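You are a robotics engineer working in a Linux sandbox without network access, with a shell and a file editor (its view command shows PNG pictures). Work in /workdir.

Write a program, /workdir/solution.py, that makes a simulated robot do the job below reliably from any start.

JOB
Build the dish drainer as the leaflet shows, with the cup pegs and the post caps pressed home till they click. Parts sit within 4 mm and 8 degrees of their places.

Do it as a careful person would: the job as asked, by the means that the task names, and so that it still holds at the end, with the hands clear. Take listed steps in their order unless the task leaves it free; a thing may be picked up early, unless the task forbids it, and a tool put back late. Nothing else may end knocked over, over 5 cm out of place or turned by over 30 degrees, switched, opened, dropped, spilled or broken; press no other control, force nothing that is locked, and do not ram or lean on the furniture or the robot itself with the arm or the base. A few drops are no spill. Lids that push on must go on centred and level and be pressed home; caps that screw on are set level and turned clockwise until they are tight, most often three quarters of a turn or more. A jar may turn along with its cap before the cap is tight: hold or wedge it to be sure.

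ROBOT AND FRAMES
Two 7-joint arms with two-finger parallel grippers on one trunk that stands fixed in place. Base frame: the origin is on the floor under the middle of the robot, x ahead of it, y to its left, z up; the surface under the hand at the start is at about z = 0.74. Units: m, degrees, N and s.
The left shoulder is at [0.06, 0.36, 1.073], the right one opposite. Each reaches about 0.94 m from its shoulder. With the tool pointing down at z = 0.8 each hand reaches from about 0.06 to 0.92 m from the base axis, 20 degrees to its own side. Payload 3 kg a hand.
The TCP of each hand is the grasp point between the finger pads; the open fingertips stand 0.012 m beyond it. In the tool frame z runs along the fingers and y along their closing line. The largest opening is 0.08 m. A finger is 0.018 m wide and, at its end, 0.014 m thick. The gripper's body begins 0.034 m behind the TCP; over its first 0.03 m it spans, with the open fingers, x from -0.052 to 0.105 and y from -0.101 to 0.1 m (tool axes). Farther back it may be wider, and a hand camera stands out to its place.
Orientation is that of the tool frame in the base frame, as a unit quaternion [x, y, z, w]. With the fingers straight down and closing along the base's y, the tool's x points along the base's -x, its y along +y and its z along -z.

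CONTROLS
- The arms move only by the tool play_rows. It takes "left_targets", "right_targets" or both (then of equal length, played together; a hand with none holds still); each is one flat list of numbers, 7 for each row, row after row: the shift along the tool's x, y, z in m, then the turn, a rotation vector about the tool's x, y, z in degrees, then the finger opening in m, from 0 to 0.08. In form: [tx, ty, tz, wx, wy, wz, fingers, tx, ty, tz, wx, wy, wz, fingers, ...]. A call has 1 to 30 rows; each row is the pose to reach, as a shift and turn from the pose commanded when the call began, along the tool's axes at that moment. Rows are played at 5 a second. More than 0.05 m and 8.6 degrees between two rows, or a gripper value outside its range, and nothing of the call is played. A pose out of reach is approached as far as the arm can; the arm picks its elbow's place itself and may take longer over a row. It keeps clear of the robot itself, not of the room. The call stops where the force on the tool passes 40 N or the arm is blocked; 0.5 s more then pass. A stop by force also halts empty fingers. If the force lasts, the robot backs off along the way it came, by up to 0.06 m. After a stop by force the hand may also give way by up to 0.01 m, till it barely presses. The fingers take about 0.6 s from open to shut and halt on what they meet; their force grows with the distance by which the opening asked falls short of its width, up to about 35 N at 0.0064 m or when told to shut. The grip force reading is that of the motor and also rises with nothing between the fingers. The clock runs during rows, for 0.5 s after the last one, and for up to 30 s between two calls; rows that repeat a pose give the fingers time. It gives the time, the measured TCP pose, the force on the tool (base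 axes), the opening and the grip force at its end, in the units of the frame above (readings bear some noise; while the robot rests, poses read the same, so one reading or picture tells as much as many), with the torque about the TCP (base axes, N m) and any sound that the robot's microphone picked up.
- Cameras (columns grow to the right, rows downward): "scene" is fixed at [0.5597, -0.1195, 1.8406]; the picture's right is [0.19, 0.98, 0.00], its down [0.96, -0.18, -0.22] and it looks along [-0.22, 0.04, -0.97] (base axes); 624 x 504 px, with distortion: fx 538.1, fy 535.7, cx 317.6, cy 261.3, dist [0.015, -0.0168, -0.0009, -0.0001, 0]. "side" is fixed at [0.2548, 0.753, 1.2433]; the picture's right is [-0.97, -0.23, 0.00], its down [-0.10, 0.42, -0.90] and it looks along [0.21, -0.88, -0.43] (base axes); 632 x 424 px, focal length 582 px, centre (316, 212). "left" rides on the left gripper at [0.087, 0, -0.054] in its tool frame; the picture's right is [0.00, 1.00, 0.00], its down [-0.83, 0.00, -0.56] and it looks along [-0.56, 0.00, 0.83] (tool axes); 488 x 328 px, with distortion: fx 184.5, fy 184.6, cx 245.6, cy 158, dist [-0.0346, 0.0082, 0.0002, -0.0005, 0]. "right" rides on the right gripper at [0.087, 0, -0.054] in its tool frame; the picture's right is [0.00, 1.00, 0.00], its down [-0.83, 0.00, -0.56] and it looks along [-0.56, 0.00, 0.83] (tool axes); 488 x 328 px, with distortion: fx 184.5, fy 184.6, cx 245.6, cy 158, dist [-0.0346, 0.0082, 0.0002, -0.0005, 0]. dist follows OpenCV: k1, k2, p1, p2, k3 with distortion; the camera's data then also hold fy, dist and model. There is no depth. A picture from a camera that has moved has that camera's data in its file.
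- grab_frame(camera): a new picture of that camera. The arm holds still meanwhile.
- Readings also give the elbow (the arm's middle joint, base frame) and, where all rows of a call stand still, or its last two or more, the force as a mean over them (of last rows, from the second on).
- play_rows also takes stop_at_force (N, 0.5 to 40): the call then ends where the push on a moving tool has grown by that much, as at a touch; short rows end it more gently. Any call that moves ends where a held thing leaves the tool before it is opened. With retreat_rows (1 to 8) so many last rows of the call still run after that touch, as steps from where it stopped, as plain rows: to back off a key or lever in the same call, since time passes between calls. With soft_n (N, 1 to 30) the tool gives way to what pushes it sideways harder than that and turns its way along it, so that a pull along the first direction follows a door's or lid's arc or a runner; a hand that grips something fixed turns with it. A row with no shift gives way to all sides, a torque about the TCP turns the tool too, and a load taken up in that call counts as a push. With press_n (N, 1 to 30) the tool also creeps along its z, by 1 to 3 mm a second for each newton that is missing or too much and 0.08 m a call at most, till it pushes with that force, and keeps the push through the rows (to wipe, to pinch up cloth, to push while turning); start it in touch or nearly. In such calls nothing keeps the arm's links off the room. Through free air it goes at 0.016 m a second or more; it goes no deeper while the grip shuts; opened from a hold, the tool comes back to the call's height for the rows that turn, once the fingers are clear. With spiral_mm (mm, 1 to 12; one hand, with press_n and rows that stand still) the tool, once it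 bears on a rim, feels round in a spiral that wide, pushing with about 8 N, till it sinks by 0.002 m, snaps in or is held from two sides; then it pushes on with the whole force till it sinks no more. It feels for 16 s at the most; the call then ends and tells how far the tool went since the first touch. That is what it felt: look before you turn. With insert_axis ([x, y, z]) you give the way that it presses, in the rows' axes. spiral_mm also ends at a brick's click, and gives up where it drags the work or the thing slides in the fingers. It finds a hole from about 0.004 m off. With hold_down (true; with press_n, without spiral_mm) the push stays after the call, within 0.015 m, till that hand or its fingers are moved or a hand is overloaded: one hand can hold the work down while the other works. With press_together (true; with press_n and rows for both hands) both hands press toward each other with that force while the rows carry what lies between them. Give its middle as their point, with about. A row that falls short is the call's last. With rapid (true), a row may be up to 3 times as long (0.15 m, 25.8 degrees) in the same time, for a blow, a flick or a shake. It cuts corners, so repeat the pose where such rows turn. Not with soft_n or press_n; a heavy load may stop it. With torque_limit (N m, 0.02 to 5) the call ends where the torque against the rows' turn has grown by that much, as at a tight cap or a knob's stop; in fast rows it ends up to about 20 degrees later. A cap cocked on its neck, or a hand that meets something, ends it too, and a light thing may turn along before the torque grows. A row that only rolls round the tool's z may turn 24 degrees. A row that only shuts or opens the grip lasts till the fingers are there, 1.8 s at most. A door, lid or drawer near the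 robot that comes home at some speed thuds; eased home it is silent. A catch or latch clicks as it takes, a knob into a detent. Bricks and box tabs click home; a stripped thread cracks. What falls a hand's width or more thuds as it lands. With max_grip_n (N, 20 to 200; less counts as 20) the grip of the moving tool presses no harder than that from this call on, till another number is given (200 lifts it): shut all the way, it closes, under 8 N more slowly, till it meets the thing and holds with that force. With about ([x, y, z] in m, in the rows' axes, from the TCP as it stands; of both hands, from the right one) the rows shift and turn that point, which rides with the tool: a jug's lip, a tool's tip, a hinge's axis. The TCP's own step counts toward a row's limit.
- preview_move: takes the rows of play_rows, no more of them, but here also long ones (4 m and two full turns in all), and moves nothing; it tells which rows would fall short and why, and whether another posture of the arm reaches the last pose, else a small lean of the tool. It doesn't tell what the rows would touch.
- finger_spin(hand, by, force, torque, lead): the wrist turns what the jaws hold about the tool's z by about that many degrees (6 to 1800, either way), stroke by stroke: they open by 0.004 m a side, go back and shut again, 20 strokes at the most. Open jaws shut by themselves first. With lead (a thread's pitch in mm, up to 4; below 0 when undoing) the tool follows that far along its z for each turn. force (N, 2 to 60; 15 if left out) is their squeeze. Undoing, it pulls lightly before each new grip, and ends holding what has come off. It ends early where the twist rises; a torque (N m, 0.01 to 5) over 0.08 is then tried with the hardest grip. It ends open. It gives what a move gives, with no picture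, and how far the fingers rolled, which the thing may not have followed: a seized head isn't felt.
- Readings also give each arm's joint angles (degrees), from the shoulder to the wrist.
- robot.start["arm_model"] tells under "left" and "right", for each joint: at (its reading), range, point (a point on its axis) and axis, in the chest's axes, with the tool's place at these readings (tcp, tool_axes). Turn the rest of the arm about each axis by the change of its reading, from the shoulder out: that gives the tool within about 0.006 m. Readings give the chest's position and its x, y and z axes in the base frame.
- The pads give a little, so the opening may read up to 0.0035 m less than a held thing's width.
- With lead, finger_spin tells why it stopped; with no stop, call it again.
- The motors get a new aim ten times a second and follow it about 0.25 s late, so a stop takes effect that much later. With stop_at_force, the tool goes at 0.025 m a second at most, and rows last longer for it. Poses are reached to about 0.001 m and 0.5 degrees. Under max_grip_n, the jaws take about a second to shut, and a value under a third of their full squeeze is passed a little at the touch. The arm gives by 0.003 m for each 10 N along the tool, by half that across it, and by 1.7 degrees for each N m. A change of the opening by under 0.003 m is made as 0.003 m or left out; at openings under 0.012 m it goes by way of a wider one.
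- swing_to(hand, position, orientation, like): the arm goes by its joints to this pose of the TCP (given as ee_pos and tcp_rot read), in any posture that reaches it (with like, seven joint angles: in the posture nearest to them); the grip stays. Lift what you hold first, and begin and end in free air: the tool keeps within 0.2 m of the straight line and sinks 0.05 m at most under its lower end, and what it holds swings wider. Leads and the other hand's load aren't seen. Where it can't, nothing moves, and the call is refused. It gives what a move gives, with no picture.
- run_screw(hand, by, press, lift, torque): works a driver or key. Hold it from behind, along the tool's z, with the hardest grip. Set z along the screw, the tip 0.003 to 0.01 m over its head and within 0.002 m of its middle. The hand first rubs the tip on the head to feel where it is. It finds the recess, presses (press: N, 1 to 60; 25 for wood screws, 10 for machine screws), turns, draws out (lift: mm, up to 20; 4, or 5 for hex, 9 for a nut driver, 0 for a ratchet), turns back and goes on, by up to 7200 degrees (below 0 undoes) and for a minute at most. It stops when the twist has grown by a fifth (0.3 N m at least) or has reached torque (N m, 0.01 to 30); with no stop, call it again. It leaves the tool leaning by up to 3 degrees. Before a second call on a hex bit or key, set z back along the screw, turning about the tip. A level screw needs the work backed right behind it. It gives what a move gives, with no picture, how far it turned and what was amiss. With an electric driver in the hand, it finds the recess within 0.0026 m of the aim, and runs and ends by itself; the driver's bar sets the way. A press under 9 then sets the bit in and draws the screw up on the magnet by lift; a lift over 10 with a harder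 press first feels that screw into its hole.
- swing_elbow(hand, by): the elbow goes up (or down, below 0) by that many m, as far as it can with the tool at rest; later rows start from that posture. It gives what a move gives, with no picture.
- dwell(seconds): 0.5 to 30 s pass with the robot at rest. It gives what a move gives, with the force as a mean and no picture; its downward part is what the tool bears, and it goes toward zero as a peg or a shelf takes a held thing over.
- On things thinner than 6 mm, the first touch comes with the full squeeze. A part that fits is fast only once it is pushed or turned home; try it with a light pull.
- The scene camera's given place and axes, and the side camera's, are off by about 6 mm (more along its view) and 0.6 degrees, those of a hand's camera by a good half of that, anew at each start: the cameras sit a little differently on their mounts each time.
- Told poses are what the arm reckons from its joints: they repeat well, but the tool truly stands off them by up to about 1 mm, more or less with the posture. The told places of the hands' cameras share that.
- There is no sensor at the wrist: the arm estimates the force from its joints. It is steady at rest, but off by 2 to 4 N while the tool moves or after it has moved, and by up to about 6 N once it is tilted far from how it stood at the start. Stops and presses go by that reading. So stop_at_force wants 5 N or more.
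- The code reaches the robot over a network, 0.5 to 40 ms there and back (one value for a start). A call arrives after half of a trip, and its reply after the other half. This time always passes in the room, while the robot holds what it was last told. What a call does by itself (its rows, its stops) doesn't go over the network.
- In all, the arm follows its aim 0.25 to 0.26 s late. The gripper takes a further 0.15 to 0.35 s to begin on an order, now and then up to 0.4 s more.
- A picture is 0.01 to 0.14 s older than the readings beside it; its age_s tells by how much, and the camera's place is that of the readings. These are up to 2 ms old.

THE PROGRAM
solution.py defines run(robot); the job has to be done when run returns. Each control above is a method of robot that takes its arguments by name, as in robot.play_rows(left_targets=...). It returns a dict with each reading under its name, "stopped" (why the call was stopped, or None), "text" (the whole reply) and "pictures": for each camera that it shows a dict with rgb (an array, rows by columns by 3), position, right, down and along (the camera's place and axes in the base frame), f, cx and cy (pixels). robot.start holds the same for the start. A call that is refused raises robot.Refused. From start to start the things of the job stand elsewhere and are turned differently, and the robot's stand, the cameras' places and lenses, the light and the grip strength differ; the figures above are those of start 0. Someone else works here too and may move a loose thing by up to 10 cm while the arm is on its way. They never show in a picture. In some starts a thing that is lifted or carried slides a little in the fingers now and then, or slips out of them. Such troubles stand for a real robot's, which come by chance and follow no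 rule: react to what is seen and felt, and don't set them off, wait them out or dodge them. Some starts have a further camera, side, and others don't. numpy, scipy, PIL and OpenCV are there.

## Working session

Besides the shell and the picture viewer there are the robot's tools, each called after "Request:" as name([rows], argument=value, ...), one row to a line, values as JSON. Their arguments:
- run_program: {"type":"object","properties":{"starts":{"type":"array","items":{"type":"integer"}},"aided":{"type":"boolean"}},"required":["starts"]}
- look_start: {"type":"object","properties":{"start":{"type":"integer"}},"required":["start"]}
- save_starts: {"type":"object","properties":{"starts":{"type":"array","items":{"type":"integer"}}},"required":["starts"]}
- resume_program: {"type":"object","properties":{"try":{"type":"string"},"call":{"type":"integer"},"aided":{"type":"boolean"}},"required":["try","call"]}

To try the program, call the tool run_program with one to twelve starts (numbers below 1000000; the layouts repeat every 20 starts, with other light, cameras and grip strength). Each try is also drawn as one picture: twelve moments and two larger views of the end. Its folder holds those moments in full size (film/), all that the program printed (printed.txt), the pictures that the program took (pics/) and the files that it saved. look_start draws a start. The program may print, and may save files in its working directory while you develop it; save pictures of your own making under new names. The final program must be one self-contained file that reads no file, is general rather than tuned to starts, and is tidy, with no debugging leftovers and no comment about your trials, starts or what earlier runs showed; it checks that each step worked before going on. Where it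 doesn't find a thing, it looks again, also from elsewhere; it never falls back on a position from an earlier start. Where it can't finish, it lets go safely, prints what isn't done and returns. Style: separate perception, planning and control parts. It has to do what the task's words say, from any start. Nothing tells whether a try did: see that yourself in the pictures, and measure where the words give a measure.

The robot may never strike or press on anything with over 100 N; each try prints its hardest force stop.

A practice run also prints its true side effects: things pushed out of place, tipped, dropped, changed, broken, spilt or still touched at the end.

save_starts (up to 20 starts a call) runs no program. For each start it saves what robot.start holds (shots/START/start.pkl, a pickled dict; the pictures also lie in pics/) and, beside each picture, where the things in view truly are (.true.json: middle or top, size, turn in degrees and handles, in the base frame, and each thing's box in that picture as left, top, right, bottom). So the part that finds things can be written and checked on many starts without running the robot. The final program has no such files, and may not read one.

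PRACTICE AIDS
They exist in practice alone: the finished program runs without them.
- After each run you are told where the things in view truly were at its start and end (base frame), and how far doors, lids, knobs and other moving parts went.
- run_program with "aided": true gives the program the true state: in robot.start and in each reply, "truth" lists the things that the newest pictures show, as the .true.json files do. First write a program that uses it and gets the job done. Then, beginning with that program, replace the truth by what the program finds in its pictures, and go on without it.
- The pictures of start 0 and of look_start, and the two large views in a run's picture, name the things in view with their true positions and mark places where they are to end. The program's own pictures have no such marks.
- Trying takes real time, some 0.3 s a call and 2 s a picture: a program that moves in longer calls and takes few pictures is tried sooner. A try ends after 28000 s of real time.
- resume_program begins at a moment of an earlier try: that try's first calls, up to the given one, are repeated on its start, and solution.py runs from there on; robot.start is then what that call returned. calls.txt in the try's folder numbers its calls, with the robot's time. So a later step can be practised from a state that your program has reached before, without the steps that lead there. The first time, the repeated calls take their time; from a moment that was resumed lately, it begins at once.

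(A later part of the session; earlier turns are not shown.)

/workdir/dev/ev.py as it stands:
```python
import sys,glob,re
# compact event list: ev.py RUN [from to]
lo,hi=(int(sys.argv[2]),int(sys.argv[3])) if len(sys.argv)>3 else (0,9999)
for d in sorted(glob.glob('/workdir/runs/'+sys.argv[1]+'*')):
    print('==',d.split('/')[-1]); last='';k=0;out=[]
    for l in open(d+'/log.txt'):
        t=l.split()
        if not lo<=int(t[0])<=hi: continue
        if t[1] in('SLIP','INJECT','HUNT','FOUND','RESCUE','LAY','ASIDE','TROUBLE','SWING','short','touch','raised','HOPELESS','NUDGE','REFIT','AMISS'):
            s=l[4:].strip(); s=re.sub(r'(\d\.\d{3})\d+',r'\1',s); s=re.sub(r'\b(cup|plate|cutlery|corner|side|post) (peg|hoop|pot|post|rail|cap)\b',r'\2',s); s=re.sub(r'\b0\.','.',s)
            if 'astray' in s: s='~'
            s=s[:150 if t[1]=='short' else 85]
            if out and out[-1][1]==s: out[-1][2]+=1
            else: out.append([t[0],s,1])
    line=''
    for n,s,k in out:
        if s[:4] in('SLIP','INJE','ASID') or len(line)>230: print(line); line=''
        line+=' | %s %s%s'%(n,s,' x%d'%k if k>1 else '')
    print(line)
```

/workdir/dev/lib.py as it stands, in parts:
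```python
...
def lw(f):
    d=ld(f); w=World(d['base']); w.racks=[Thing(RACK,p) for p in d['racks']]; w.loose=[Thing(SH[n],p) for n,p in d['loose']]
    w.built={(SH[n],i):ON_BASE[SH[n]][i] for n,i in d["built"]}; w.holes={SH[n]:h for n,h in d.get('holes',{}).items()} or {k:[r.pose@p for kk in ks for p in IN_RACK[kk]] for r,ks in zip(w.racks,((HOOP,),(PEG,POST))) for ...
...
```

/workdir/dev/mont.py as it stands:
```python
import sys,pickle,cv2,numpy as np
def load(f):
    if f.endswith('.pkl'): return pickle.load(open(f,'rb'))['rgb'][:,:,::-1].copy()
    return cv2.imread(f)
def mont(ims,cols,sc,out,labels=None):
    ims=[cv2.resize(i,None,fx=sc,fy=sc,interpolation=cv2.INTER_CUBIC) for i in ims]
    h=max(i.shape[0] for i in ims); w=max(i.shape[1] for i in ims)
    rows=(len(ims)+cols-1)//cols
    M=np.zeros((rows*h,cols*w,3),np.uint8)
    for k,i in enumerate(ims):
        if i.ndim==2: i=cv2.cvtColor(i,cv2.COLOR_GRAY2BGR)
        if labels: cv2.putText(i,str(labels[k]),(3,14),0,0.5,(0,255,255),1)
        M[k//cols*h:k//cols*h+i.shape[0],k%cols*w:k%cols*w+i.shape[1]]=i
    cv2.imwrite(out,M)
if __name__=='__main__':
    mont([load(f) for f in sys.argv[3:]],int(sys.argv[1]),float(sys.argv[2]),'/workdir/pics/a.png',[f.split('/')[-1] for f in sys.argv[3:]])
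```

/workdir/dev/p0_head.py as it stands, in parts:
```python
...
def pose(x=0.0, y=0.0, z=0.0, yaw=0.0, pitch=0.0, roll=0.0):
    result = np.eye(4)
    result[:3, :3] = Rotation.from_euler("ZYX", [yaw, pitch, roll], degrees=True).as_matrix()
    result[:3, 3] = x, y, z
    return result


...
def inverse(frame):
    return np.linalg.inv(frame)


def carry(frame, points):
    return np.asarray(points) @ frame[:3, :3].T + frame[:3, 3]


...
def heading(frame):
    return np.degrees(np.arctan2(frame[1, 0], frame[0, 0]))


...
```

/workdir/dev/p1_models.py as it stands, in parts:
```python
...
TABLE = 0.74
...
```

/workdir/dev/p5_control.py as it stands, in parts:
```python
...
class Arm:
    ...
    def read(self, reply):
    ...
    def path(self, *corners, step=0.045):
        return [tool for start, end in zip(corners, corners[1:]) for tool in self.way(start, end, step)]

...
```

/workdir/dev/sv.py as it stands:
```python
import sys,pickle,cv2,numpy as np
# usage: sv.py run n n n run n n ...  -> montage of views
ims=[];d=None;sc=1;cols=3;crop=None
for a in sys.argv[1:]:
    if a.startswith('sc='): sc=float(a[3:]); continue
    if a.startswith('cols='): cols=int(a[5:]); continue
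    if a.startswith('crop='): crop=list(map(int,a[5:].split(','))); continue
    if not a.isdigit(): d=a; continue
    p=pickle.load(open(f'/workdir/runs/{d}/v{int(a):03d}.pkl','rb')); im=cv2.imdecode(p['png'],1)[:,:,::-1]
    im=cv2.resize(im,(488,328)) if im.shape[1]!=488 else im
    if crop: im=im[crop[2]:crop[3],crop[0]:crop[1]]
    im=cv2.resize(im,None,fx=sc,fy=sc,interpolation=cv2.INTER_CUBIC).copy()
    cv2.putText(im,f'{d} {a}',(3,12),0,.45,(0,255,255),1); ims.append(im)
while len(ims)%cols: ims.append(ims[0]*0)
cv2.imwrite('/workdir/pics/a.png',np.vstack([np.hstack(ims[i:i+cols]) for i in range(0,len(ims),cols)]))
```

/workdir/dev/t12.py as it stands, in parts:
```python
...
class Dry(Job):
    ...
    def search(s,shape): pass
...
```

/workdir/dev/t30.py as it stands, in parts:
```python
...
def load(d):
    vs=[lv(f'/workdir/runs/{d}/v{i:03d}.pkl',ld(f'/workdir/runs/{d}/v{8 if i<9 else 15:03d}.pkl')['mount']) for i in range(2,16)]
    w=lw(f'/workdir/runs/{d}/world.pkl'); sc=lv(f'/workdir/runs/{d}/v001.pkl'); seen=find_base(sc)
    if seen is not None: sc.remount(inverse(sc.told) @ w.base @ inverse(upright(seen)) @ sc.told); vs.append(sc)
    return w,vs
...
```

Request:
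run_program(starts=[1,5,9,11,14,16], aided=true)

```text
start 1: the program ran to its end; ended at 1210 s after 565 calls; force stops 0; side effects: none; picture: runs/025_start1/film.png
truly, at the start (base frame, m): drainer base middle [0.498, -0.256, 0.755], turned -96.0 degrees; plate hoop middle [0.516, -0.501, 0.791], turned -90.0 degrees; corner post middle [0.536, 0.119, 0.809], turned -90.0 degrees; plate hoop middle [0.516, -0.547, 0.791], turned -90.0 degrees; corner post middle [0.536, 0.073, 0.809], turned -90.0 degrees; plate hoop middle [0.516, -0.593, 0.791], turned -90.0 degrees; corner post middle [0.536, 0.027, 0.809], turned -90.0 degrees; plate hoop middle [0.516, -0.639, 0.791], turned -90.0 degrees; corner post middle [0.536, -0.019, 0.809], turned -90.0 degrees; cutlery pot middle [0.402, -0.552, 0.79], turned -57.0 degrees; side rail middle [0.301, -0.244, 0.747], turned -85.0 degrees; cutlery pot middle [0.314, -0.611, 0.79], turned 3.0 degrees; side rail middle [0.353, -0.26, 0.747], turned -90.0 degrees; cup peg middle [0.466, 0.119, 0.792], turned -90.0 degrees; post cap middle [0.357, 0.069, 0.749], turned 150.0 degrees; cup peg middle [0.466, 0.073, 0.792], turned -90.0 degrees
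truly, at the end (base frame, m): drainer base middle [0.498, -0.256, 0.755], turned -96.0 degrees; plate hoop middle [0.508, -0.151, 0.797], turned -95.0 degrees; corner post middle [0.564, -0.428, 0.816], turned -156.0 degrees; plate hoop middle [0.505, -0.185, 0.797], turned -95.0 degrees; corner post middle [0.4, -0.412, 0.816], turned -155.0 degrees; plate hoop middle [0.501, -0.221, 0.797], turned -96.0 degrees; corner post middle [0.596, -0.1, 0.816], turned -139.0 degrees; plate hoop middle [0.512, -0.116, 0.797], turned -95.0 degrees; corner post middle [0.433, -0.084, 0.816], turned -96.0 degrees; cutlery pot middle [0.452, -0.378, 0.8], turned -62.0 degrees; side rail middle [0.417, -0.248, 0.862], turned -96.0 degrees; cutlery pot middle [0.52, -0.384, 0.8], turned 27.0 degrees; side rail middle [0.58, -0.264, 0.862], turned -95.0 degrees; cup peg middle [0.46, -0.257, 0.799], turned -96.0 degrees; post cap middle [0.564, -0.428, 0.878], turned -160.0 degrees; cup peg middle [0.455, -0.314, 0.799], turned -96.0 degrees

start 5: the program ran to its end; ended at 1678 s after 781 calls; force stops 0; side effects: none; picture: runs/025_start5/film.png
truly, at the start (base frame, m): drainer base middle [0.495, -0.157, 0.755], turned -89.0 degrees; plate hoop middle [0.516, -0.401, 0.791], turned -90.0 degrees; corner post middle [0.536, 0.219, 0.809], turned -90.0 degrees; plate hoop middle [0.516, -0.447, 0.791], turned -90.0 degrees; corner post middle [0.536, 0.173, 0.809], turned -90.0 degrees; plate hoop middle [0.516, -0.493, 0.791], turned -90.0 degrees; corner post middle [0.536, 0.127, 0.809], turned -90.0 degrees; plate hoop middle [0.516, -0.539, 0.791], turned -90.0 degrees; corner post middle [0.536, 0.081, 0.809], turned -90.0 degrees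; cutlery pot middle [0.301, -0.445, 0.79], turned 20.0 degrees; side rail middle [0.299, -0.054, 0.747], turned -86.0 degrees; cutlery pot middle [0.315, -0.531, 0.79], turned 174.0 degrees; side rail middle [0.358, -0.129, 0.747], turned -88.0 degrees; cup peg middle [0.466, 0.219, 0.792], turned -90.0 degrees; post cap middle [0.392, 0.255, 0.749], turned 79.0 degrees; cup peg middle [0.466, 0.173, 0.792], turned -90.0 degrees
truly, at the end (base frame, m): drainer base middle [0.495, -0.157, 0.755], turned -89.0 degrees; plate hoop middle [0.493, -0.018, 0.797], turned -89.0 degrees; corner post middle [0.411, 0.007, 0.816], turned -105.0 degrees; plate hoop middle [0.494, -0.048, 0.797], turned -89.0 degrees; corner post middle [0.575, 0.008, 0.816], turned -123.0 degrees; plate hoop middle [0.494, -0.082, 0.797], turned -89.0 degrees; corner post middle [0.414, -0.323, 0.816], turned -145.0 degrees; plate hoop middle [0.494, -0.122, 0.797], turned 91.0 degrees; corner post middle [0.578, -0.321, 0.816], turned -137.0 degrees; cutlery pot middle [0.462, -0.284, 0.8], turned -99.0 degrees; side rail middle [0.577, -0.157, 0.862], turned -89.0 degrees; cutlery pot middle [0.53, -0.283, 0.8], turned -140.0 degrees; side rail middle [0.412, -0.158, 0.862], turned -89.0 degrees; cup peg middle [0.533, -0.161, 0.799], turned -104.0 degrees; post cap middle [0.578, -0.321, 0.878], turned -10.0 degrees; cup peg middle [0.457, -0.162, 0.799], turned -89.0 degrees

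start 9: the program ran to its end; ended at 1093 s after 541 calls; force stops 0; side effects: none; picture: runs/025_start9/film.png
truly, at the start (base frame, m): drainer base middle [0.527, -0.247, 0.755], turned -92.0 degrees; plate hoop middle [0.566, -0.451, 0.791], turned -90.0 degrees; corner post middle [0.586, 0.169, 0.809], turned -90.0 degrees; plate hoop middle [0.566, -0.497, 0.791], turned -90.0 degrees; corner post middle [0.586, 0.123, 0.809], turned -90.0 degrees; plate hoop middle [0.566, -0.543, 0.791], turned -90.0 degrees; corner post middle [0.586, 0.077, 0.809], turned -90.0 degrees; plate hoop middle [0.566, -0.589, 0.791], turned -90.0 degrees; corner post middle [0.586, 0.031, 0.809], turned -90.0 degrees; cutlery pot middle [0.456, -0.523, 0.79], turned 112.0 degrees; side rail middle [0.339, -0.159, 0.747], turned -94.0 degrees; cutlery pot middle [0.35, -0.485, 0.79], turned -176.0 degrees; side rail middle [0.392, -0.24, 0.747], turned 88.0 degrees; cup peg middle [0.516, 0.169, 0.792], turned -90.0 degrees; post cap middle [0.411, 0.166, 0.749], turned 157.0 degrees; cup peg middle [0.516, 0.123, 0.792], turned -90.0 degrees
truly, at the end (base frame, m): drainer base middle [0.527, -0.247, 0.755], turned -92.0 degrees; plate hoop middle [0.531, -0.107, 0.797], turned -92.0 degrees; corner post middle [0.45, -0.08, 0.816], turned -106.0 degrees; plate hoop middle [0.53, -0.141, 0.797], turned -92.0 degrees; corner post middle [0.614, -0.085, 0.816], turned -136.0 degrees; plate hoop middle [0.529, -0.175, 0.797], turned -92.0 degrees; corner post middle [0.441, -0.409, 0.816], turned -152.0 degrees; plate hoop middle [0.528, -0.209, 0.797], turned -92.0 degrees; corner post middle [0.605, -0.414, 0.816], turned -151.0 degrees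; cutlery pot middle [0.558, -0.374, 0.8], turned 140.0 degrees; side rail middle [0.61, -0.25, 0.862], turned -91.0 degrees; cutlery pot middle [0.489, -0.372, 0.8], turned -178.0 degrees; side rail middle [0.446, -0.244, 0.862], turned 88.0 degrees; cup peg middle [0.488, -0.308, 0.799], turned -92.0 degrees; post cap middle [0.605, -0.414, 0.878], turned -154.0 degrees; cup peg middle [0.564, -0.31, 0.799], turned -91.0 degrees

start 11: the program ran to its end; ended at 1168 s after 590 calls; force stops 0; side effects: none; picture: runs/025_start11/film.png
truly, at the start (base frame, m): drainer base middle [0.537, -0.199, 0.755], turned -89.0 degrees; plate hoop middle [0.566, -0.451, 0.791], turned -90.0 degrees; corner post middle [0.586, 0.169, 0.809], turned -90.0 degrees; plate hoop middle [0.566, -0.497, 0.791], turned -90.0 degrees; corner post middle [0.586, 0.123, 0.809], turned -90.0 degrees; plate hoop middle [0.566, -0.543, 0.791], turned -90.0 degrees; corner post middle [0.586, 0.077, 0.809], turned -90.0 degrees; plate hoop middle [0.566, -0.589, 0.791], turned -90.0 degrees; corner post middle [0.586, 0.031, 0.809], turned -90.0 degrees; cutlery pot middle [0.426, -0.461, 0.79], turned 171.0 degrees; side rail middle [0.354, -0.197, 0.747], turned -90.0 degrees; cutlery pot middle [0.354, -0.598, 0.79], turned 170.0 degrees; side rail middle [0.399, -0.228, 0.747], turned -89.0 degrees; cup peg middle [0.516, 0.169, 0.792], turned -90.0 degrees; post cap middle [0.42, 0.028, 0.749], turned -106.0 degrees; cup peg middle [0.516, 0.123, 0.792], turned -90.0 degrees
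truly, at the end (base frame, m): drainer base middle [0.537, -0.199, 0.755], turned -89.0 degrees; plate hoop middle [0.534, -0.056, 0.797], turned -89.0 degrees; corner post middle [0.451, -0.035, 0.816], turned -104.0 degrees; plate hoop middle [0.535, -0.092, 0.797], turned -89.0 degrees; corner post middle [0.616, -0.032, 0.816], turned -134.0 degrees; plate hoop middle [0.535, -0.127, 0.797], turned -89.0 degrees; corner post middle [0.458, -0.365, 0.816], turned -149.0 degrees; plate hoop middle [0.536, -0.161, 0.797], turned -89.0 degrees; corner post middle [0.622, -0.362, 0.816], turned -149.0 degrees; cutlery pot middle [0.505, -0.326, 0.8], turned 158.0 degrees; side rail middle [0.619, -0.196, 0.862], turned -89.0 degrees; cutlery pot middle [0.574, -0.324, 0.8], turned -159.0 degrees; side rail middle [0.454, -0.2, 0.862], turned -89.0 degrees; cup peg middle [0.5, -0.262, 0.799], turned -90.0 degrees; post cap middle [0.616, -0.032, 0.878], turned -109.0 degrees; cup peg middle [0.576, -0.26, 0.799], turned -89.0 degrees

start 14: the program ran to its end; ended at 1653 s after 619 calls; force stops 0; side effects: none; picture: runs/025_start14/film.png
truly, at the start (base frame, m): drainer base middle [0.488, -0.271, 0.755], turned -90.0 degrees; plate hoop middle [0.516, -0.501, 0.791], turned -90.0 degrees; corner post middle [0.536, 0.119, 0.809], turned -90.0 degrees; plate hoop middle [0.516, -0.547, 0.791], turned -90.0 degrees; corner post middle [0.536, 0.073, 0.809], turned -90.0 degrees; plate hoop middle [0.516, -0.593, 0.791], turned -90.0 degrees; corner post middle [0.536, 0.027, 0.809], turned -90.0 degrees; plate hoop middle [0.516, -0.639, 0.791], turned -90.0 degrees; corner post middle [0.536, -0.019, 0.809], turned -90.0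 degrees; cutlery pot middle [0.358, -0.518, 0.79], turned -96.0 degrees; side rail middle [0.287, -0.223, 0.747], turned -91.0 degrees; cutlery pot middle [0.318, -0.597, 0.79], turned -79.0 degrees; side rail middle [0.352, -0.293, 0.747], turned -91.0 degrees; cup peg middle [0.466, 0.119, 0.792], turned -90.0 degrees; post cap middle [0.394, -0.016, 0.749], turned 43.0 degrees; cup peg middle [0.466, 0.073, 0.792], turned -90.0 degrees
truly, at the end (base frame, m): drainer base middle [0.488, -0.271, 0.755], turned -90.0 degrees; plate hoop middle [0.488, -0.129, 0.797], turned -90.0 degrees; corner post middle [0.57, -0.436, 0.816], turned -150.0 degrees; plate hoop middle [0.488, -0.164, 0.797], turned -90.0 degrees; corner post middle [0.406, -0.436, 0.816], turned -150.0 degrees; plate hoop middle [0.488, -0.199, 0.797], turned -90.0 degrees; corner post middle [0.406, -0.106, 0.816], turned -90.0 degrees; plate hoop middle [0.488, -0.234, 0.797], turned -90.0 degrees; corner post middle [0.57, -0.107, 0.816], turned -45.0 degrees; cutlery pot middle [0.522, -0.398, 0.8], turned -81.0 degrees; side rail middle [0.649, -0.295, 0.747], turned -96.0 degrees; cutlery pot middle [0.453, -0.397, 0.8], turned -79.0 degrees; side rail middle [0.571, -0.271, 0.862], turned -90.0 degrees; cup peg middle [0.451, -0.333, 0.799], turned -90.0 degrees; post cap middle [0.394, -0.016, 0.749], turned 43.0 degrees; cup peg middle [0.526, -0.333, 0.799], turned -90.0 degrees
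Gave up: no further side rail was found that the hands can get at.
Not fitted: 1 x side rail, 4 x post cap

start 16: the program ran to its end; ended at 861 s after 291 calls; force stops 0; side effects: dr hoop2 on the floor; picture: runs/025_start16/film.png
truly, at the start (base frame, m): drainer base middle [0.509, -0.175, 0.755], turned -91.0 degrees; plate hoop middle [0.516, -0.401, 0.791], turned -90.0 degrees; corner post middle [0.536, 0.219, 0.809], turned -90.0 degrees; plate hoop middle [0.516, -0.447, 0.791], turned -90.0 degrees; corner post middle [0.536, 0.173, 0.809], turned -90.0 degrees; plate hoop middle [0.516, -0.493, 0.791], turned -90.0 degrees; corner post middle [0.536, 0.127, 0.809], turned -90.0 degrees; plate hoop middle [0.516, -0.539, 0.791], turned -90.0 degrees; corner post middle [0.536, 0.081, 0.809], turned -90.0 degrees; cutlery pot middle [0.339, -0.421, 0.79], turned -54.0 degrees; side rail middle [0.296, -0.178, 0.747], turned -91.0 degrees; cutlery pot middle [0.35, -0.576, 0.79], turned -21.0 degrees; side rail middle [0.357, -0.155, 0.747], turned -87.0 degrees; cup peg middle [0.466, 0.219, 0.792], turned -90.0 degrees; post cap middle [0.344, 0.157, 0.749], turned 43.0 degrees; cup peg middle [0.466, 0.173, 0.792], turned -90.0 degrees
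truly, at the end (base frame, m): drainer base middle [0.509, -0.175, 0.755], turned -91.0 degrees; plate hoop middle [0.511, -0.035, 0.797], turned -91.0 degrees; corner post middle [0.536, 0.219, 0.809], turned -90.0 degrees; plate hoop middle [0.51, -0.069, 0.797], turned -91.0 degrees; corner post middle [0.536, 0.173, 0.809], turned -90.0 degrees; plate hoop middle [0.291, -0.125, 0.005], turned -123.0 degrees; corner post middle [0.536, 0.127, 0.809], turned -90.0 degrees; plate hoop middle [0.516, -0.539, 0.791], turned -90.0 degrees; corner post middle [0.536, 0.081, 0.809], turned -90.0 degrees; cutlery pot middle [0.339, -0.421, 0.79], turned -54.0 degrees; side rail middle [0.296, -0.178, 0.747], turned -91.0 degrees; cutlery pot middle [0.35, -0.576, 0.79], turned -21.0 degrees; side rail middle [0.357, -0.155, 0.747], turned -87.0 degrees; cup peg middle [0.466, 0.219, 0.792], turned -90.0 degrees; post cap middle [0.344, 0.157, 0.749], turned 43.0 degrees; cup peg middle [0.466, 0.173, 0.792], turned -90.0 degrees
Gave up: no further plate hoop was found that the hands can get at.
Not fitted: 2 x plate hoop, 4 x cup peg, 2 x cutlery pot, 4 x corner post, 2 x side rail, 4 x post cap
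```

```bash
cd /workdir; sed -i "s/'NUDGE'/'OFFER','NUDGE'/" dev/ev.py; cat > dev/e.sh <<'E'
python3 /workdir/dev/ev.py "$@" | sed 's/| [0-9]* raised[^|]*//g; s/| [0-9]* ~ //g; s/| [0-9]* HUNT [a-z]* \[[^|]*/H/g; s/ \+/ /g'
E
sh dev/e.sh 025
```

```text
== 025_start1

 | 023 ASIDE rail 0 left (.352 -.259 .740 .1) (.347 -.199 .740 .1) [.8 t180 o33] [.8 t180 o3
 | 056 INJECT (.501 -.216 .929 174.9) H| 066 FOUND hoop [.5 -.22 .8] 4 true [-.43 .98 1.96] 3
 | 098 INJECT (.519 -.383 .932 -170.3) H| 108 FOUND pot [.52 -.38 .8] 0 true [-.94 1.06 .75] 0
 | 112 INJECT (.450 -.376 .931 159.9) H| 122 FOUND pot [.45 -.38 .8] 1 true [-.78 1.64 1.04] 0 H| 188 FOUND cap [.29 .21 .75] 1 true [-69.6 140 .29] 0
== 025_start11

 | 015 ASIDE rail 0 left (.354 -.197 .740 -.4) (.339 -.197 .740 -.4) [1.1 t180 o29] [.8 t180
 | 020 ASIDE rail 0 left (.399 -.227 .740 1.3) (.384 -.227 .740 1.3) [.8 t180 o33] [1.1 t180
 | 036 INJECT (.548 -.255 .970 -179.4) H| 046 FOUND hoop [.6 -.15 .76] 93 true [.75 -.6 1.12] 92 | 046 RESCUE hoop 1 right 3.6 True skew 0 [] [-42 -8 14] [157 3.11 0] .02 
 | 050 OFFER right [20 8 20 154 138 74 -170]
 | 070 INJECT (.567 -.589 .933 180.0) H| 080 FOUND hoop [.57 -.59 .79] 6 true [1.1 -.79 .78] 6
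== 025_start14

 | 015 ASIDE rail 0 right (.351 -.293 .740 -1.0) (.336 -.233 .740 -.1) [2.0 t0 o33] [1.3 t0 
 | 032 INJECT (.489 -.165 .932 179.8) H| 042 FOUND hoop [.49 -.16 .8] 1 true [1.62 .04 1.06] 2
 | 098 INJECT (.453 -.396 .932 164.8) H| 108 FOUND pot [.45 -.4 .8] 0 true [1.02 -.26 .14] 0
 | 146 INJECT (.570 -.271 .970 -90.1) H| 156 FOUND rail [.65 -.3 .76] 8 true [-.24 -.35 9.86] 0 | 167 HOPELESS rail [.65 -.3 .76] HH
 HHHHHHHH
 HHHHHHHH
 
== 025_start16

 | 034 INJECT (.512 -.231 .970 179.7) HHHHHHH
 HHHHHHHH
 HHH
== 025_start5

 | 015 ASIDE rail 0 left (.297 -.053 .740 4.3) (.292 -.053 .740 .7) [.7 t180 o33] [.8 t180 o
 | 020 ASIDE rail 0 left (.356 -.128 .740 2.2) (.341 -.128 .740 .7) [1.0 t180 o33] [.8 t180 
 | 028 SLIP hoop (.515 -.399 .860 179.7) H| 038 FOUND hoop [.52 -.4 .79] 3 true [-.05 1.33 1.76] 3
 | 058 INJECT (.494 -.084 .931 -179.3) H| 068 FOUND hoop [.49 -.09 .8] 0 true [.2 .91 1.6] 0 | 068 RESCUE hoop 2 right 7.4 False skew 0 [] [0 0 87.5] [.13 -0 -0] .027 | 072 LAY hoop (.378 .086 .827 -40.6) [139 -0 -0] 0
 H| 083 FOUND hoop [.38 .09 .79] 0 true [.74 -.49 2.74] 0
 | 083 ASIDE hoop 0 right (.493 -.093 .751 -11.3) (.515 -.399 .744 .1) [.6 t0 o27] [.0 t0 o2
 | 095 ASIDE rail 0 left (.343 -.129 .740 1.1) (.338 -.129 .740 1.1) [1.4 t180 o33] [1.7 t18 | 129 SWING right (.380 -.680 1.079 180.0) [-134 70 115 130 -59 95 1]
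 | 190 INJECT (.495 -.126 .970 90.7) HH| 210 FOUND rail [.51 -.11 .85] 3 true [-.11 17.1 .95] 1 | 228 TROUBLE a rail does not go home | 228 LAY rail (.282 -.009 .755 90.8) [-89.2 -0 -0] 0
 H| 239 FOUND rail [.28 -.02 .75] 1 true [-.6 1.15 4.66] 0 
 
== 025_start9

 | 015 ASIDE rail 0 left (.338 -.159 .740 -3.6) (.328 -.159 .740 -3.6) [.8 t180 o33] [.8 t18
 | 020 ASIDE rail 0 left (.390 -.239 .740 -2.3) (.370 -.239 .740 -2.3) [1.1 t180 o29] [.8 t1
 | 025 ASIDE cap 0 left (.618 -.024 .740 -.0) (.678 .115 .740 -.0) [1.9 t340 o37] [4.3 t175 
 | 048 INJECT (.528 -.175 .970 178.3) H| 058 FOUND hoop [.53 -.18 .8] 0 true [-1.37 -.87 .29] 0
 | 098 INJECT (.556 -.373 .931 -166.8) H| 108 FOUND pot [.56 -.37 .8] 0 true [-1.78 -.86 -.97] 0 | 170 SWING left (.376 .679 1.078 -179.8) [-136 70 115 131 -59 94 0]
```

```bash
cd /workdir; ls runs/025_start5 | grep -v "^[vhd][0-9]"; python3 - <<'E'
import sys; sys.path.insert(0,'dev')
from lib import *
rows=[]
for d in sorted(glob.glob('runs/02[2-5]*')):
    fs=sorted(glob.glob(d+'/v*.pkl')); seen={}
    w=lw(d+'/world.pkl')
    base=None
    for f in fs[::-1][:12]:
        for t in pickle.load(open(f,'rb'))['truth'] or []:
            if t['name']=='drainer base' and base is None: base=t
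        hs=[t for t in pickle.load(open(f,'rb'))['truth'] or [] if t['name']=='plate hoop']
        if len(hs)==4 and base: break
    else: continue
    B=pose(*base['centre'][:2],TABLE,heading(w.base))
    out=[]
    for t in hs:
        p=carry(inverse(B),t['centre'])*1e3; k=min((140,106,72,38),key=lambda y:abs(y-p[1])); out.append('%5.1f %5.1f t%s'%(p[0],p[1]-k,t.get('tilt')))
    print(d[5:],' | '.join(out))
print(hs[0])
E
```

```text
calls.txt
film
film.png
log.txt
pics
printed.txt
solution.py
world.pkl
022_start10   0.5  -0.7 t0 |   0.2  -0.8 t0 |  -0.1   0.2 t0 |   0.6   0.0 t0
022_start13  41.5 -259.2 t0 |  42.4 -305.2 t0 |  43.3 -351.2 t0 |  44.3 -397.2 t0
022_start15 -89.3 329.9 t88 |  28.4 -342.9 t0 |  30.9 -388.9 t0 |  33.3 -434.8 t0
022_start3   0.2   0.1 t0 |   0.5   3.1 t4 |  -0.2   3.1 t4 |   0.5   0.0 t0
022_start6   0.4   3.1 t4 |   1.3   0.1 t0 |   0.2   0.0 t0 |   0.0   0.0 t0
022_start8  -0.3   3.2 t4 |   0.1   0.4 t0 |   0.2   0.5 t0 | -23.1 -109.2 t99
023_start13   0.1   3.0 t4 |  -0.1  -1.0 t0 |  -0.5   0.0 t0 |   0.3  -1.0 t0
023_start15   0.4   0.2 t0 |   0.2   0.2 t0 |   0.1   0.1 t0 |  -0.1   0.1 t0
023_start17   0.6   3.3 t4 |   0.6   3.2 t4 |   0.8   0.2 t0 |  -0.2   0.1 t0
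023_start18  -0.1   0.0 t0 |  -0.2   2.0 t4 |   0.3  -1.0 t0 |  -0.5  -1.0 t0
023_start19   0.2  -0.5 t0 |   0.1  -0.6 t0 |   0.7   2.3 t4 |  -0.1  -0.9 t0
023_start8   0.0  -0.7 t0 |   0.0   1.4 t2 |   0.2   1.5 t3 |  -0.1  -0.9 t0
023_start9   0.1   3.1 t4 |   0.1   0.0 t0 |   0.1   0.0 t0 |  -0.0   0.0 t0
024_start0   0.1   0.0 t0 |  -0.2   3.0 t4 |  -0.5   0.0 t0 |  -0.8  -0.0 t0
024_start12   1.0  -0.5 t0 |   0.7  -0.6 t0 |   0.3   0.2 t0 |  -0.0   0.1 t0
024_start14   0.6  -1.0 t0 |  -0.3  -1.0 t0 |  -0.2  -1.0 t0 |   0.9  -1.0 t0
024_start2   1.1  -0.6 t0 |   1.0  -1.7 t2 | -17.5 -320.5 t0 | -14.8 -277.6 t2
024_start4   0.4   3.0 t4 |  -0.2   0.0 t0 |   0.2   0.0 t0 |  -0.4  -0.0 t0
024_start7  -0.3  -0.8 t0 |   0.1  -0.7 t0 |   0.7   2.5 t4 |  -0.2  -0.3 t0
025_start1   0.6  -0.5 t0 |   0.7  -0.7 t0 |  -0.1  -2.9 t4 |   1.5   0.7 t0
025_start11  -0.1   3.0 t4 |   0.2   1.0 t0 |  -0.5   0.0 t0 |  -0.2   0.0 t0
025_start14  -0.3   2.0 t4 |  -0.2   1.0 t2 |  -0.1  -0.0 t0 |  -0.1  -1.0 t0
025_start16   0.2   0.0 t0 |  -0.3   0.0 t0 | -218.6   9.2 t88 |  11.6 -401.9 t0
025_start5  -0.2  -1.0 t0 |   0.4   3.0 t4 |  -0.0   3.0 t4 |  -0.5  -3.0 t4
025_start9  -0.0   0.1 t0 |  -0.0   0.0 t0 |  -0.1   0.0 t0 |  -0.1   0.0 t0
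{'name': 'plate hoop', 'centre': [0.531, -0.107, 0.797], 'size': [0.013, 0.091, 0.094], 'yaw': -92.0, 'tilt': 0, 'foot_top_z': [0.75, 0.844]}
```

```bash
cd /workdir; awk '($1>=55 && $1<=94)||($1>=188 && $1<=245)' runs/025_start5/log.txt | grep -v "elbow\|route\|push\|: F\|raised" | cut -c1-170
```

```text
055  high (0.5159 -0.4914 0.7446 0.0)|0.92,145 [0.13 0.03]
056  low (0.5164 -0.4912 0.7446 0.2)|0.88,129 (0.5154 -0.4910 0.7456 0.2)|0.92,274 [0.29 0.18]
056  grip 0.0117 [1.2 -1.8 1.1]
058    hold 0.0117 [-0 0.26 0.01 -0.24 0 -0] 0.9
058  base (0.4943 -0.1564 0.7409 0.7)|0.93,1085
058    ! right [heard: thud]  (0.4938 -0.0854 0.9172 -179.4) [0.4 0.8 2]
058 INJECT (0.4944 -0.0846 0.9319 -179.3)
058 TROUBLE a plate hoop has gone astray
058 HUNT plate hoop [0.49 -0.09 0.92]
063    stray plate hoop [0.49 -0.09 0.8] 0 0.85 702 True True
068  base (0.4947 -0.1561 0.7408 0.7)|0.92,4792
068    stray plate hoop [0.49 -0.09 0.8] 0 0.84 695 True True
068 FOUND plate hoop [0.49 -0.09 0.8] 0 true [0.2 0.91 1.6] 0
068 RESCUE plate hoop 2 right 7.4 False skew 0 [] [0 0 87.5] [0.13 -0 -0] 0.027
070  lying (0.5153 -0.5377 0.7454 0.2)|0.91,351 [-0.91 -0.11 1.39] true [-0.54 1.36 1.39] 0
071  lying (0.5153 -0.5376 0.7457 0.2)|0.90,489 [-0.01 0.11 0.3] true [-0.52 1.43 1.69] 0
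071  grip 0.0119 [1.2 -0.1 1.7]
072 LAY plate hoop (0.3783 0.0869 0.8271 -40.6) [139 -0 -0] 0
073 HUNT plate hoop [0.38 0.09 0.79]
078    stray plate hoop [0.38 0.09 0.79] 0 0.86 724 True True
083    stray plate hoop [0.38 0.09 0.79] 0 0.81 697 True True
083 FOUND plate hoop [0.38 0.09 0.79] 0 true [0.74 -0.49 2.74] 0
083 ASIDE plate hoop 0 right (0.4932 -0.0931 0.7516 -11.3) (0.5159 -0.3996 0.7440 0.1) [0.6 t0 o27] [0.0 t0 o27]
084  high (0.4928 -0.0918 0.7514 -11.0)|0.88,145 [0.92 0.03]
085  low (0.4935 -0.0916 0.7514 -11.1)|0.87,129 (0.4927 -0.0927 0.7519 -11.3)|0.88,275 [0.12 0.11]
085  grip 0.0117 [0.6 0.9 0.6]
087 INSTALL plate hoop 2 right 2.5 (0.5159 -0.3996 0.7440 0.1) lean 0 [0.0 t0 o27] [2.5 t0 o20]
088  high (0.5166 -0.3994 0.7443 0.3)|0.92,145 [0.0952 0.0505]
089  low (0.5171 -0.3988 0.7443 0.2)|0.91,129 (0.5164 -0.3990 0.7451 0.2)|0.92,274 [0.11 0.07]
089  grip 0.0117 [0.6 0.2 0]
091    hold 0.0117 [0 0.51 0 -0.2 -0 -0] 0.88
091  base (0.4941 -0.1563 0.7410 0.7)|0.97,1106
092    hold 0.0117 [0 0.36 0.01 0.01 -0 -0] 0.88
092  base (0.4942 -0.1561 0.7411 0.7)|0.94,2015
092  seated 0.0 0 [0.2 0.41]
093    hold 0.0117 [0 0.25 0 -0.57 -0 0] 0.75
093  error [0.37 -0.13 -0.11 -0.35 -0.12 -0.17]
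188  high (0.2926 -0.0539 0.7412 -179.4)|1.00,260 [0 -0]
189  low (0.2931 -0.0557 0.7412 -179.4)|1.00,146 (0.2930 -0.0535 0.7418 -179.5)|1.00,406 [0 0]
189  grip 0.0185 [0.5 0.5 1.4]
190    ! left [heard: thud]  (0.5766 -0.1549 0.9709 90.6) [0.5 1 0.4]
190 INJECT (0.4956 -0.1268 0.9700 90.7)
190 TROUBLE a side rail has gone astray
190 HUNT side rail [0.58 -0.15 0.97]
195    stray side rail [0.5 -0.13 0.86] 5 0.71 706 True True
195    stray side rail [0.41 -0.18 0.75] 32 0.55 363 True False
200  base (0.4943 -0.1560 0.7407 0.8)|0.93,1755
200    stray side rail [0.5 -0.13 0.87] 10 0.51 824 True False
200 HUNT side rail [0.42 -0.22 0.74]
205    stray side rail [0.5 -0.13 0.86] 4 0.61 678 True True
210  base (0.4943 -0.1563 0.7408 0.8)|0.96,1639
210    stray side rail [0.51 -0.11 0.85] 3 0.67 872 True True
210    stray side rail [0.51 -0.13 0.87] 9 0.53 844 True False
210 FOUND side rail [0.51 -0.11 0.85] 3 true [-0.11 17.1 0.95] 1
210 INSTALL side rail 0 left 1.6 (0.5062 -0.1100 0.8480 -179.1) lean 0 [0.8 t0 o33] [0.8 t180 o33]
212  base (0.4949 -0.1572 0.7415 0.8)|0.90,470
214  high (0.5064 -0.1147 0.8487 -179.2)|0.74,260 [0 -0]
215  low (0.5067 -0.1216 0.8487 -179.2)|0.76,148 (0.5066 -0.1158 0.8479 -179.2)|0.74,406 [0 0]
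215  grip 0.0185 [-0.2 0.7 0.7]
217    hold 0.0185 [-0.41 -0.01 0.39 1.46 0 -0.01] 1.0
218    hold 0.0185 [-0.42 -0.01 0.29 1.25 0 -0] 0.98
218  seated 26.0 0 [0.45 -0.15]
219    hold 0.0185 [-0.41 0.05 0.35 1.2 0 -0] 1.0
219  error [-0.25 0.67 26.1 -0.05 0.51 0.12]
220    hold 0.0185 [-0.39 -0 0.33 1.13 0 -0] 1.0
221    hold 0.0185 [-0.4 -0 0.32 1.09 0 -0] 1.0
221  seated 25.8 0 [1.99 -0.8]
222    hold 0.0185 [-0.35 0.03 0.28 0.96 0 -0] 1.0
222  error [-1.98 0.89 26 -0.15 0.44 -0.15]
223    hold 0.0185 [-0.35 -0 0.29 0.96 0 -0] 1.0
224    hold 0.0185 [-0.35 0.03 0.3 0.95 0 -0] 1.0
224  seated 26.1 0 [1.63 1.01]
225    hold 0.0185 [-0.32 0.03 0.21 0.47 0 0] 1.0
225  error [-1.73 -1.38 25.8 -0.27 0.35 -0.12]
226    hold 0.0185 [-0.3 -0 0.14 0.46 0 0] 0.98
227    hold 0.0185 [-0.32 0.03 0.22 0.49 0 0] 1.0
227  seated 25.5 0 [1.7 0.7]
228    hold 0.0185 [-0.3 0.03 0.16 0.44 0 0] 0.98
228  error [-1.71 -0.35 25.8 -0.27 0.03 -0.25]
228 TROUBLE a side rail does not go home
228 LAY side rail (0.2829 -0.0097 0.7553 90.8) [-89.2 -0 -0] 0
229 HUNT side rail [0.28 -0.01 0.75]
234    stray side rail [0.28 -0.02 0.75] 0 0.99 873 True True
234    stray side rail [0.4 -0.14 0.77] 16 0.52 759 True False
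239    stray side rail [0.28 -0.02 0.75] 1 0.72 872 True True
239 FOUND side rail [0.28 -0.02 0.75] 1 true [-0.6 1.15 4.66] 0
239 INSTALL side rail 0 left 1.6 (0.2814 -0.0200 0.7447 -179.1) lean 0 [0.8 t0 o33] [0.8 t180 o33]
241  base (0.4947 -0.1572 0.7415 0.7)|0.83,563
243  high (0.2819 -0.0201 0.7427 -179.3)|1.00,260 [-0 -0]
244  low (0.2819 -0.0187 0.7427 -179.3)|1.00,144 (0.2819 -0.0208 0.7419 -179.3)|1.00,406 [0 -0]
244  grip 0.0185 [-0.2 1.1 1.7]
```

```bash
cd /workdir; grep -B4 "TROUBLE a .* has gone astray" runs/0[12]*/log.txt | grep "high.*|0\.[0-4]" | cut -c1-110; python3 - <<'E'
import sys; sys.path.insert(0,'dev')
from lib import *
import re
for d in sorted(glob.glob('runs/0[12]*')):
    if not glob.glob(d+'/world.pkl') or not glob.glob(d+'/log.txt'): continue
    L=open(d+'/log.txt').read().splitlines(); ev=None
    for l in L:
        t=l.split()
        if t[1] in('INSTALL','ASIDE'): ev=l
        if t[1] in ('SLIP','INJECT'): break
        if t[1]=='high' and float(re.search(r'\|([\d.]+),',l)[1])<.5 and ev:
            n=int(t[0]); xyz=np.array(list(map(float,re.search(r'\(([^)]*)\)',ev)[1].split()))); name=' '.join(ev.split()[2:4]); last=None
            for k in range(1,n+1):
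                try: p=pickle.load(open(f'{d}/v{k:03d}.pkl','rb'))
                except Exception: continue
                if any(x['name']==name and np.hypot(*(x['centre'][:2]-xyz[:2]))<.006 for x in p.get('truth') or []): last=k
            print(d[5:],name,'missed at',n,'last seen in place',last,'step began',ev[:3])
E
```

```text
runs/022_start8/log.txt-156  high (0.3783 -0.4614 0.7406 -75.0)|0.33,120 [-0 0]
012_start10 plate hoop missed at 57 last seen in place 55 step began 056
012_start3 corner post missed at 113 last seen in place 112 step began 112
012_start6 cup peg missed at 83 last seen in place None step began 082
012_start8 post cap missed at 177 last seen in place None step began 176
```

```bash
cd /workdir; grep -n "astray" -B5 runs/025_start1/log.txt | tail -8 | cut -c1-150;  grep "high (0.3783 -0.4614" -B4 -A1 runs/022_start8/log.txt | cut -c1-150; python3 - <<'E'
import sys; sys.path.insert(0,'dev')
from lib import *
for d,name in (('025_start1','post cap'),('022_start8','cutlery pot'),('012_start8','post cap'),('023_start8','cutlery pot')):
    seen={}
    for f in sorted(glob.glob(f'runs/{d}/v*.pkl')):
        for t in pickle.load(open(f,'rb')).get('truth') or []:
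            if t['name']==name and t['centre'][2]<.795: seen.setdefault(tuple(np.round(t['centre'][:2],2).tolist()),[]).append(int(f[-7:-4]))
    print(d,{k:(v[0],v[-1]) for k,v in seen.items()})
E
```

```text
197:112 TROUBLE a cutlery pot has gone astray
--
295-176  check (0.4154 -0.2484 0.8557 -5.1)|1.00,234 [0.14 -0.87 0.19 0.46 0.23 -0.01]
296-176 INSTALL post cap 0 right 0.8 (0.3752 0.1786 0.7400 -0.0) lean 0 [0.0 t20 o37] [0.8 t75 o37]
297-176    elbow right 0.04 [6 -20 19 149 -14 61 -54]
298-177  high (0.3778 0.1790 0.7404 20.0)|0.84,69 [-0 0]
299-178  low (0.3755 0.1753 0.7404 20.0)|0.10,69 (0.3776 0.1790 0.7410 20.0)|0.44,138 [-0 0]
300:178 TROUBLE a post cap has gone astray
155    elbow right -0.235 [35 -52 -65 132 -46 80 -9]
155    raised right -0.079 [-2 -22 -40 135 -15 63 -33] [-0.16 0.06 0.05 -229 115 -229]
155 INSTALL cutlery pot 0 right 3.4 (0.3884 -0.4657 0.7400 -0.0) lean -10 [2.2 t285 o68] [0.2 t30 o68]
155    elbow right -0.079 [-2 -22 -40 135 -15 63 -33]
156  high (0.3783 -0.4614 0.7406 -75.0)|0.33,120 [-0 0]
156 TROUBLE a cutlery pot has gone astray
025_start1 {(0.36, 0.07): (1, 191)}
022_start8 {(0.46, -0.34): (1, 78), (0.39, -0.47): (1, 145), (0.39, 0.28): (91, 104), (0.56, -0.55): (117, 144), (0.56, -0.56): (145, 145), (0.38, -0.43): (146, 175), (0.38, -0.5): (146, 208), (0.47, -0.29): (176, 190), (0.42, -0.26): (221, 234), (0.41, -0.25): (247, 257)}
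012_start8 {(0.74, 0.22): (1, 169)}
023_start8 {(0.46, -0.34): (1, 97), (0.39, -0.47): (1, 97)}
```

```bash
cd /workdir; python3 dev/sv.py sc=1 cols=3 025_start1 175 177 178 179 184 188
```

```text
(no output)
```

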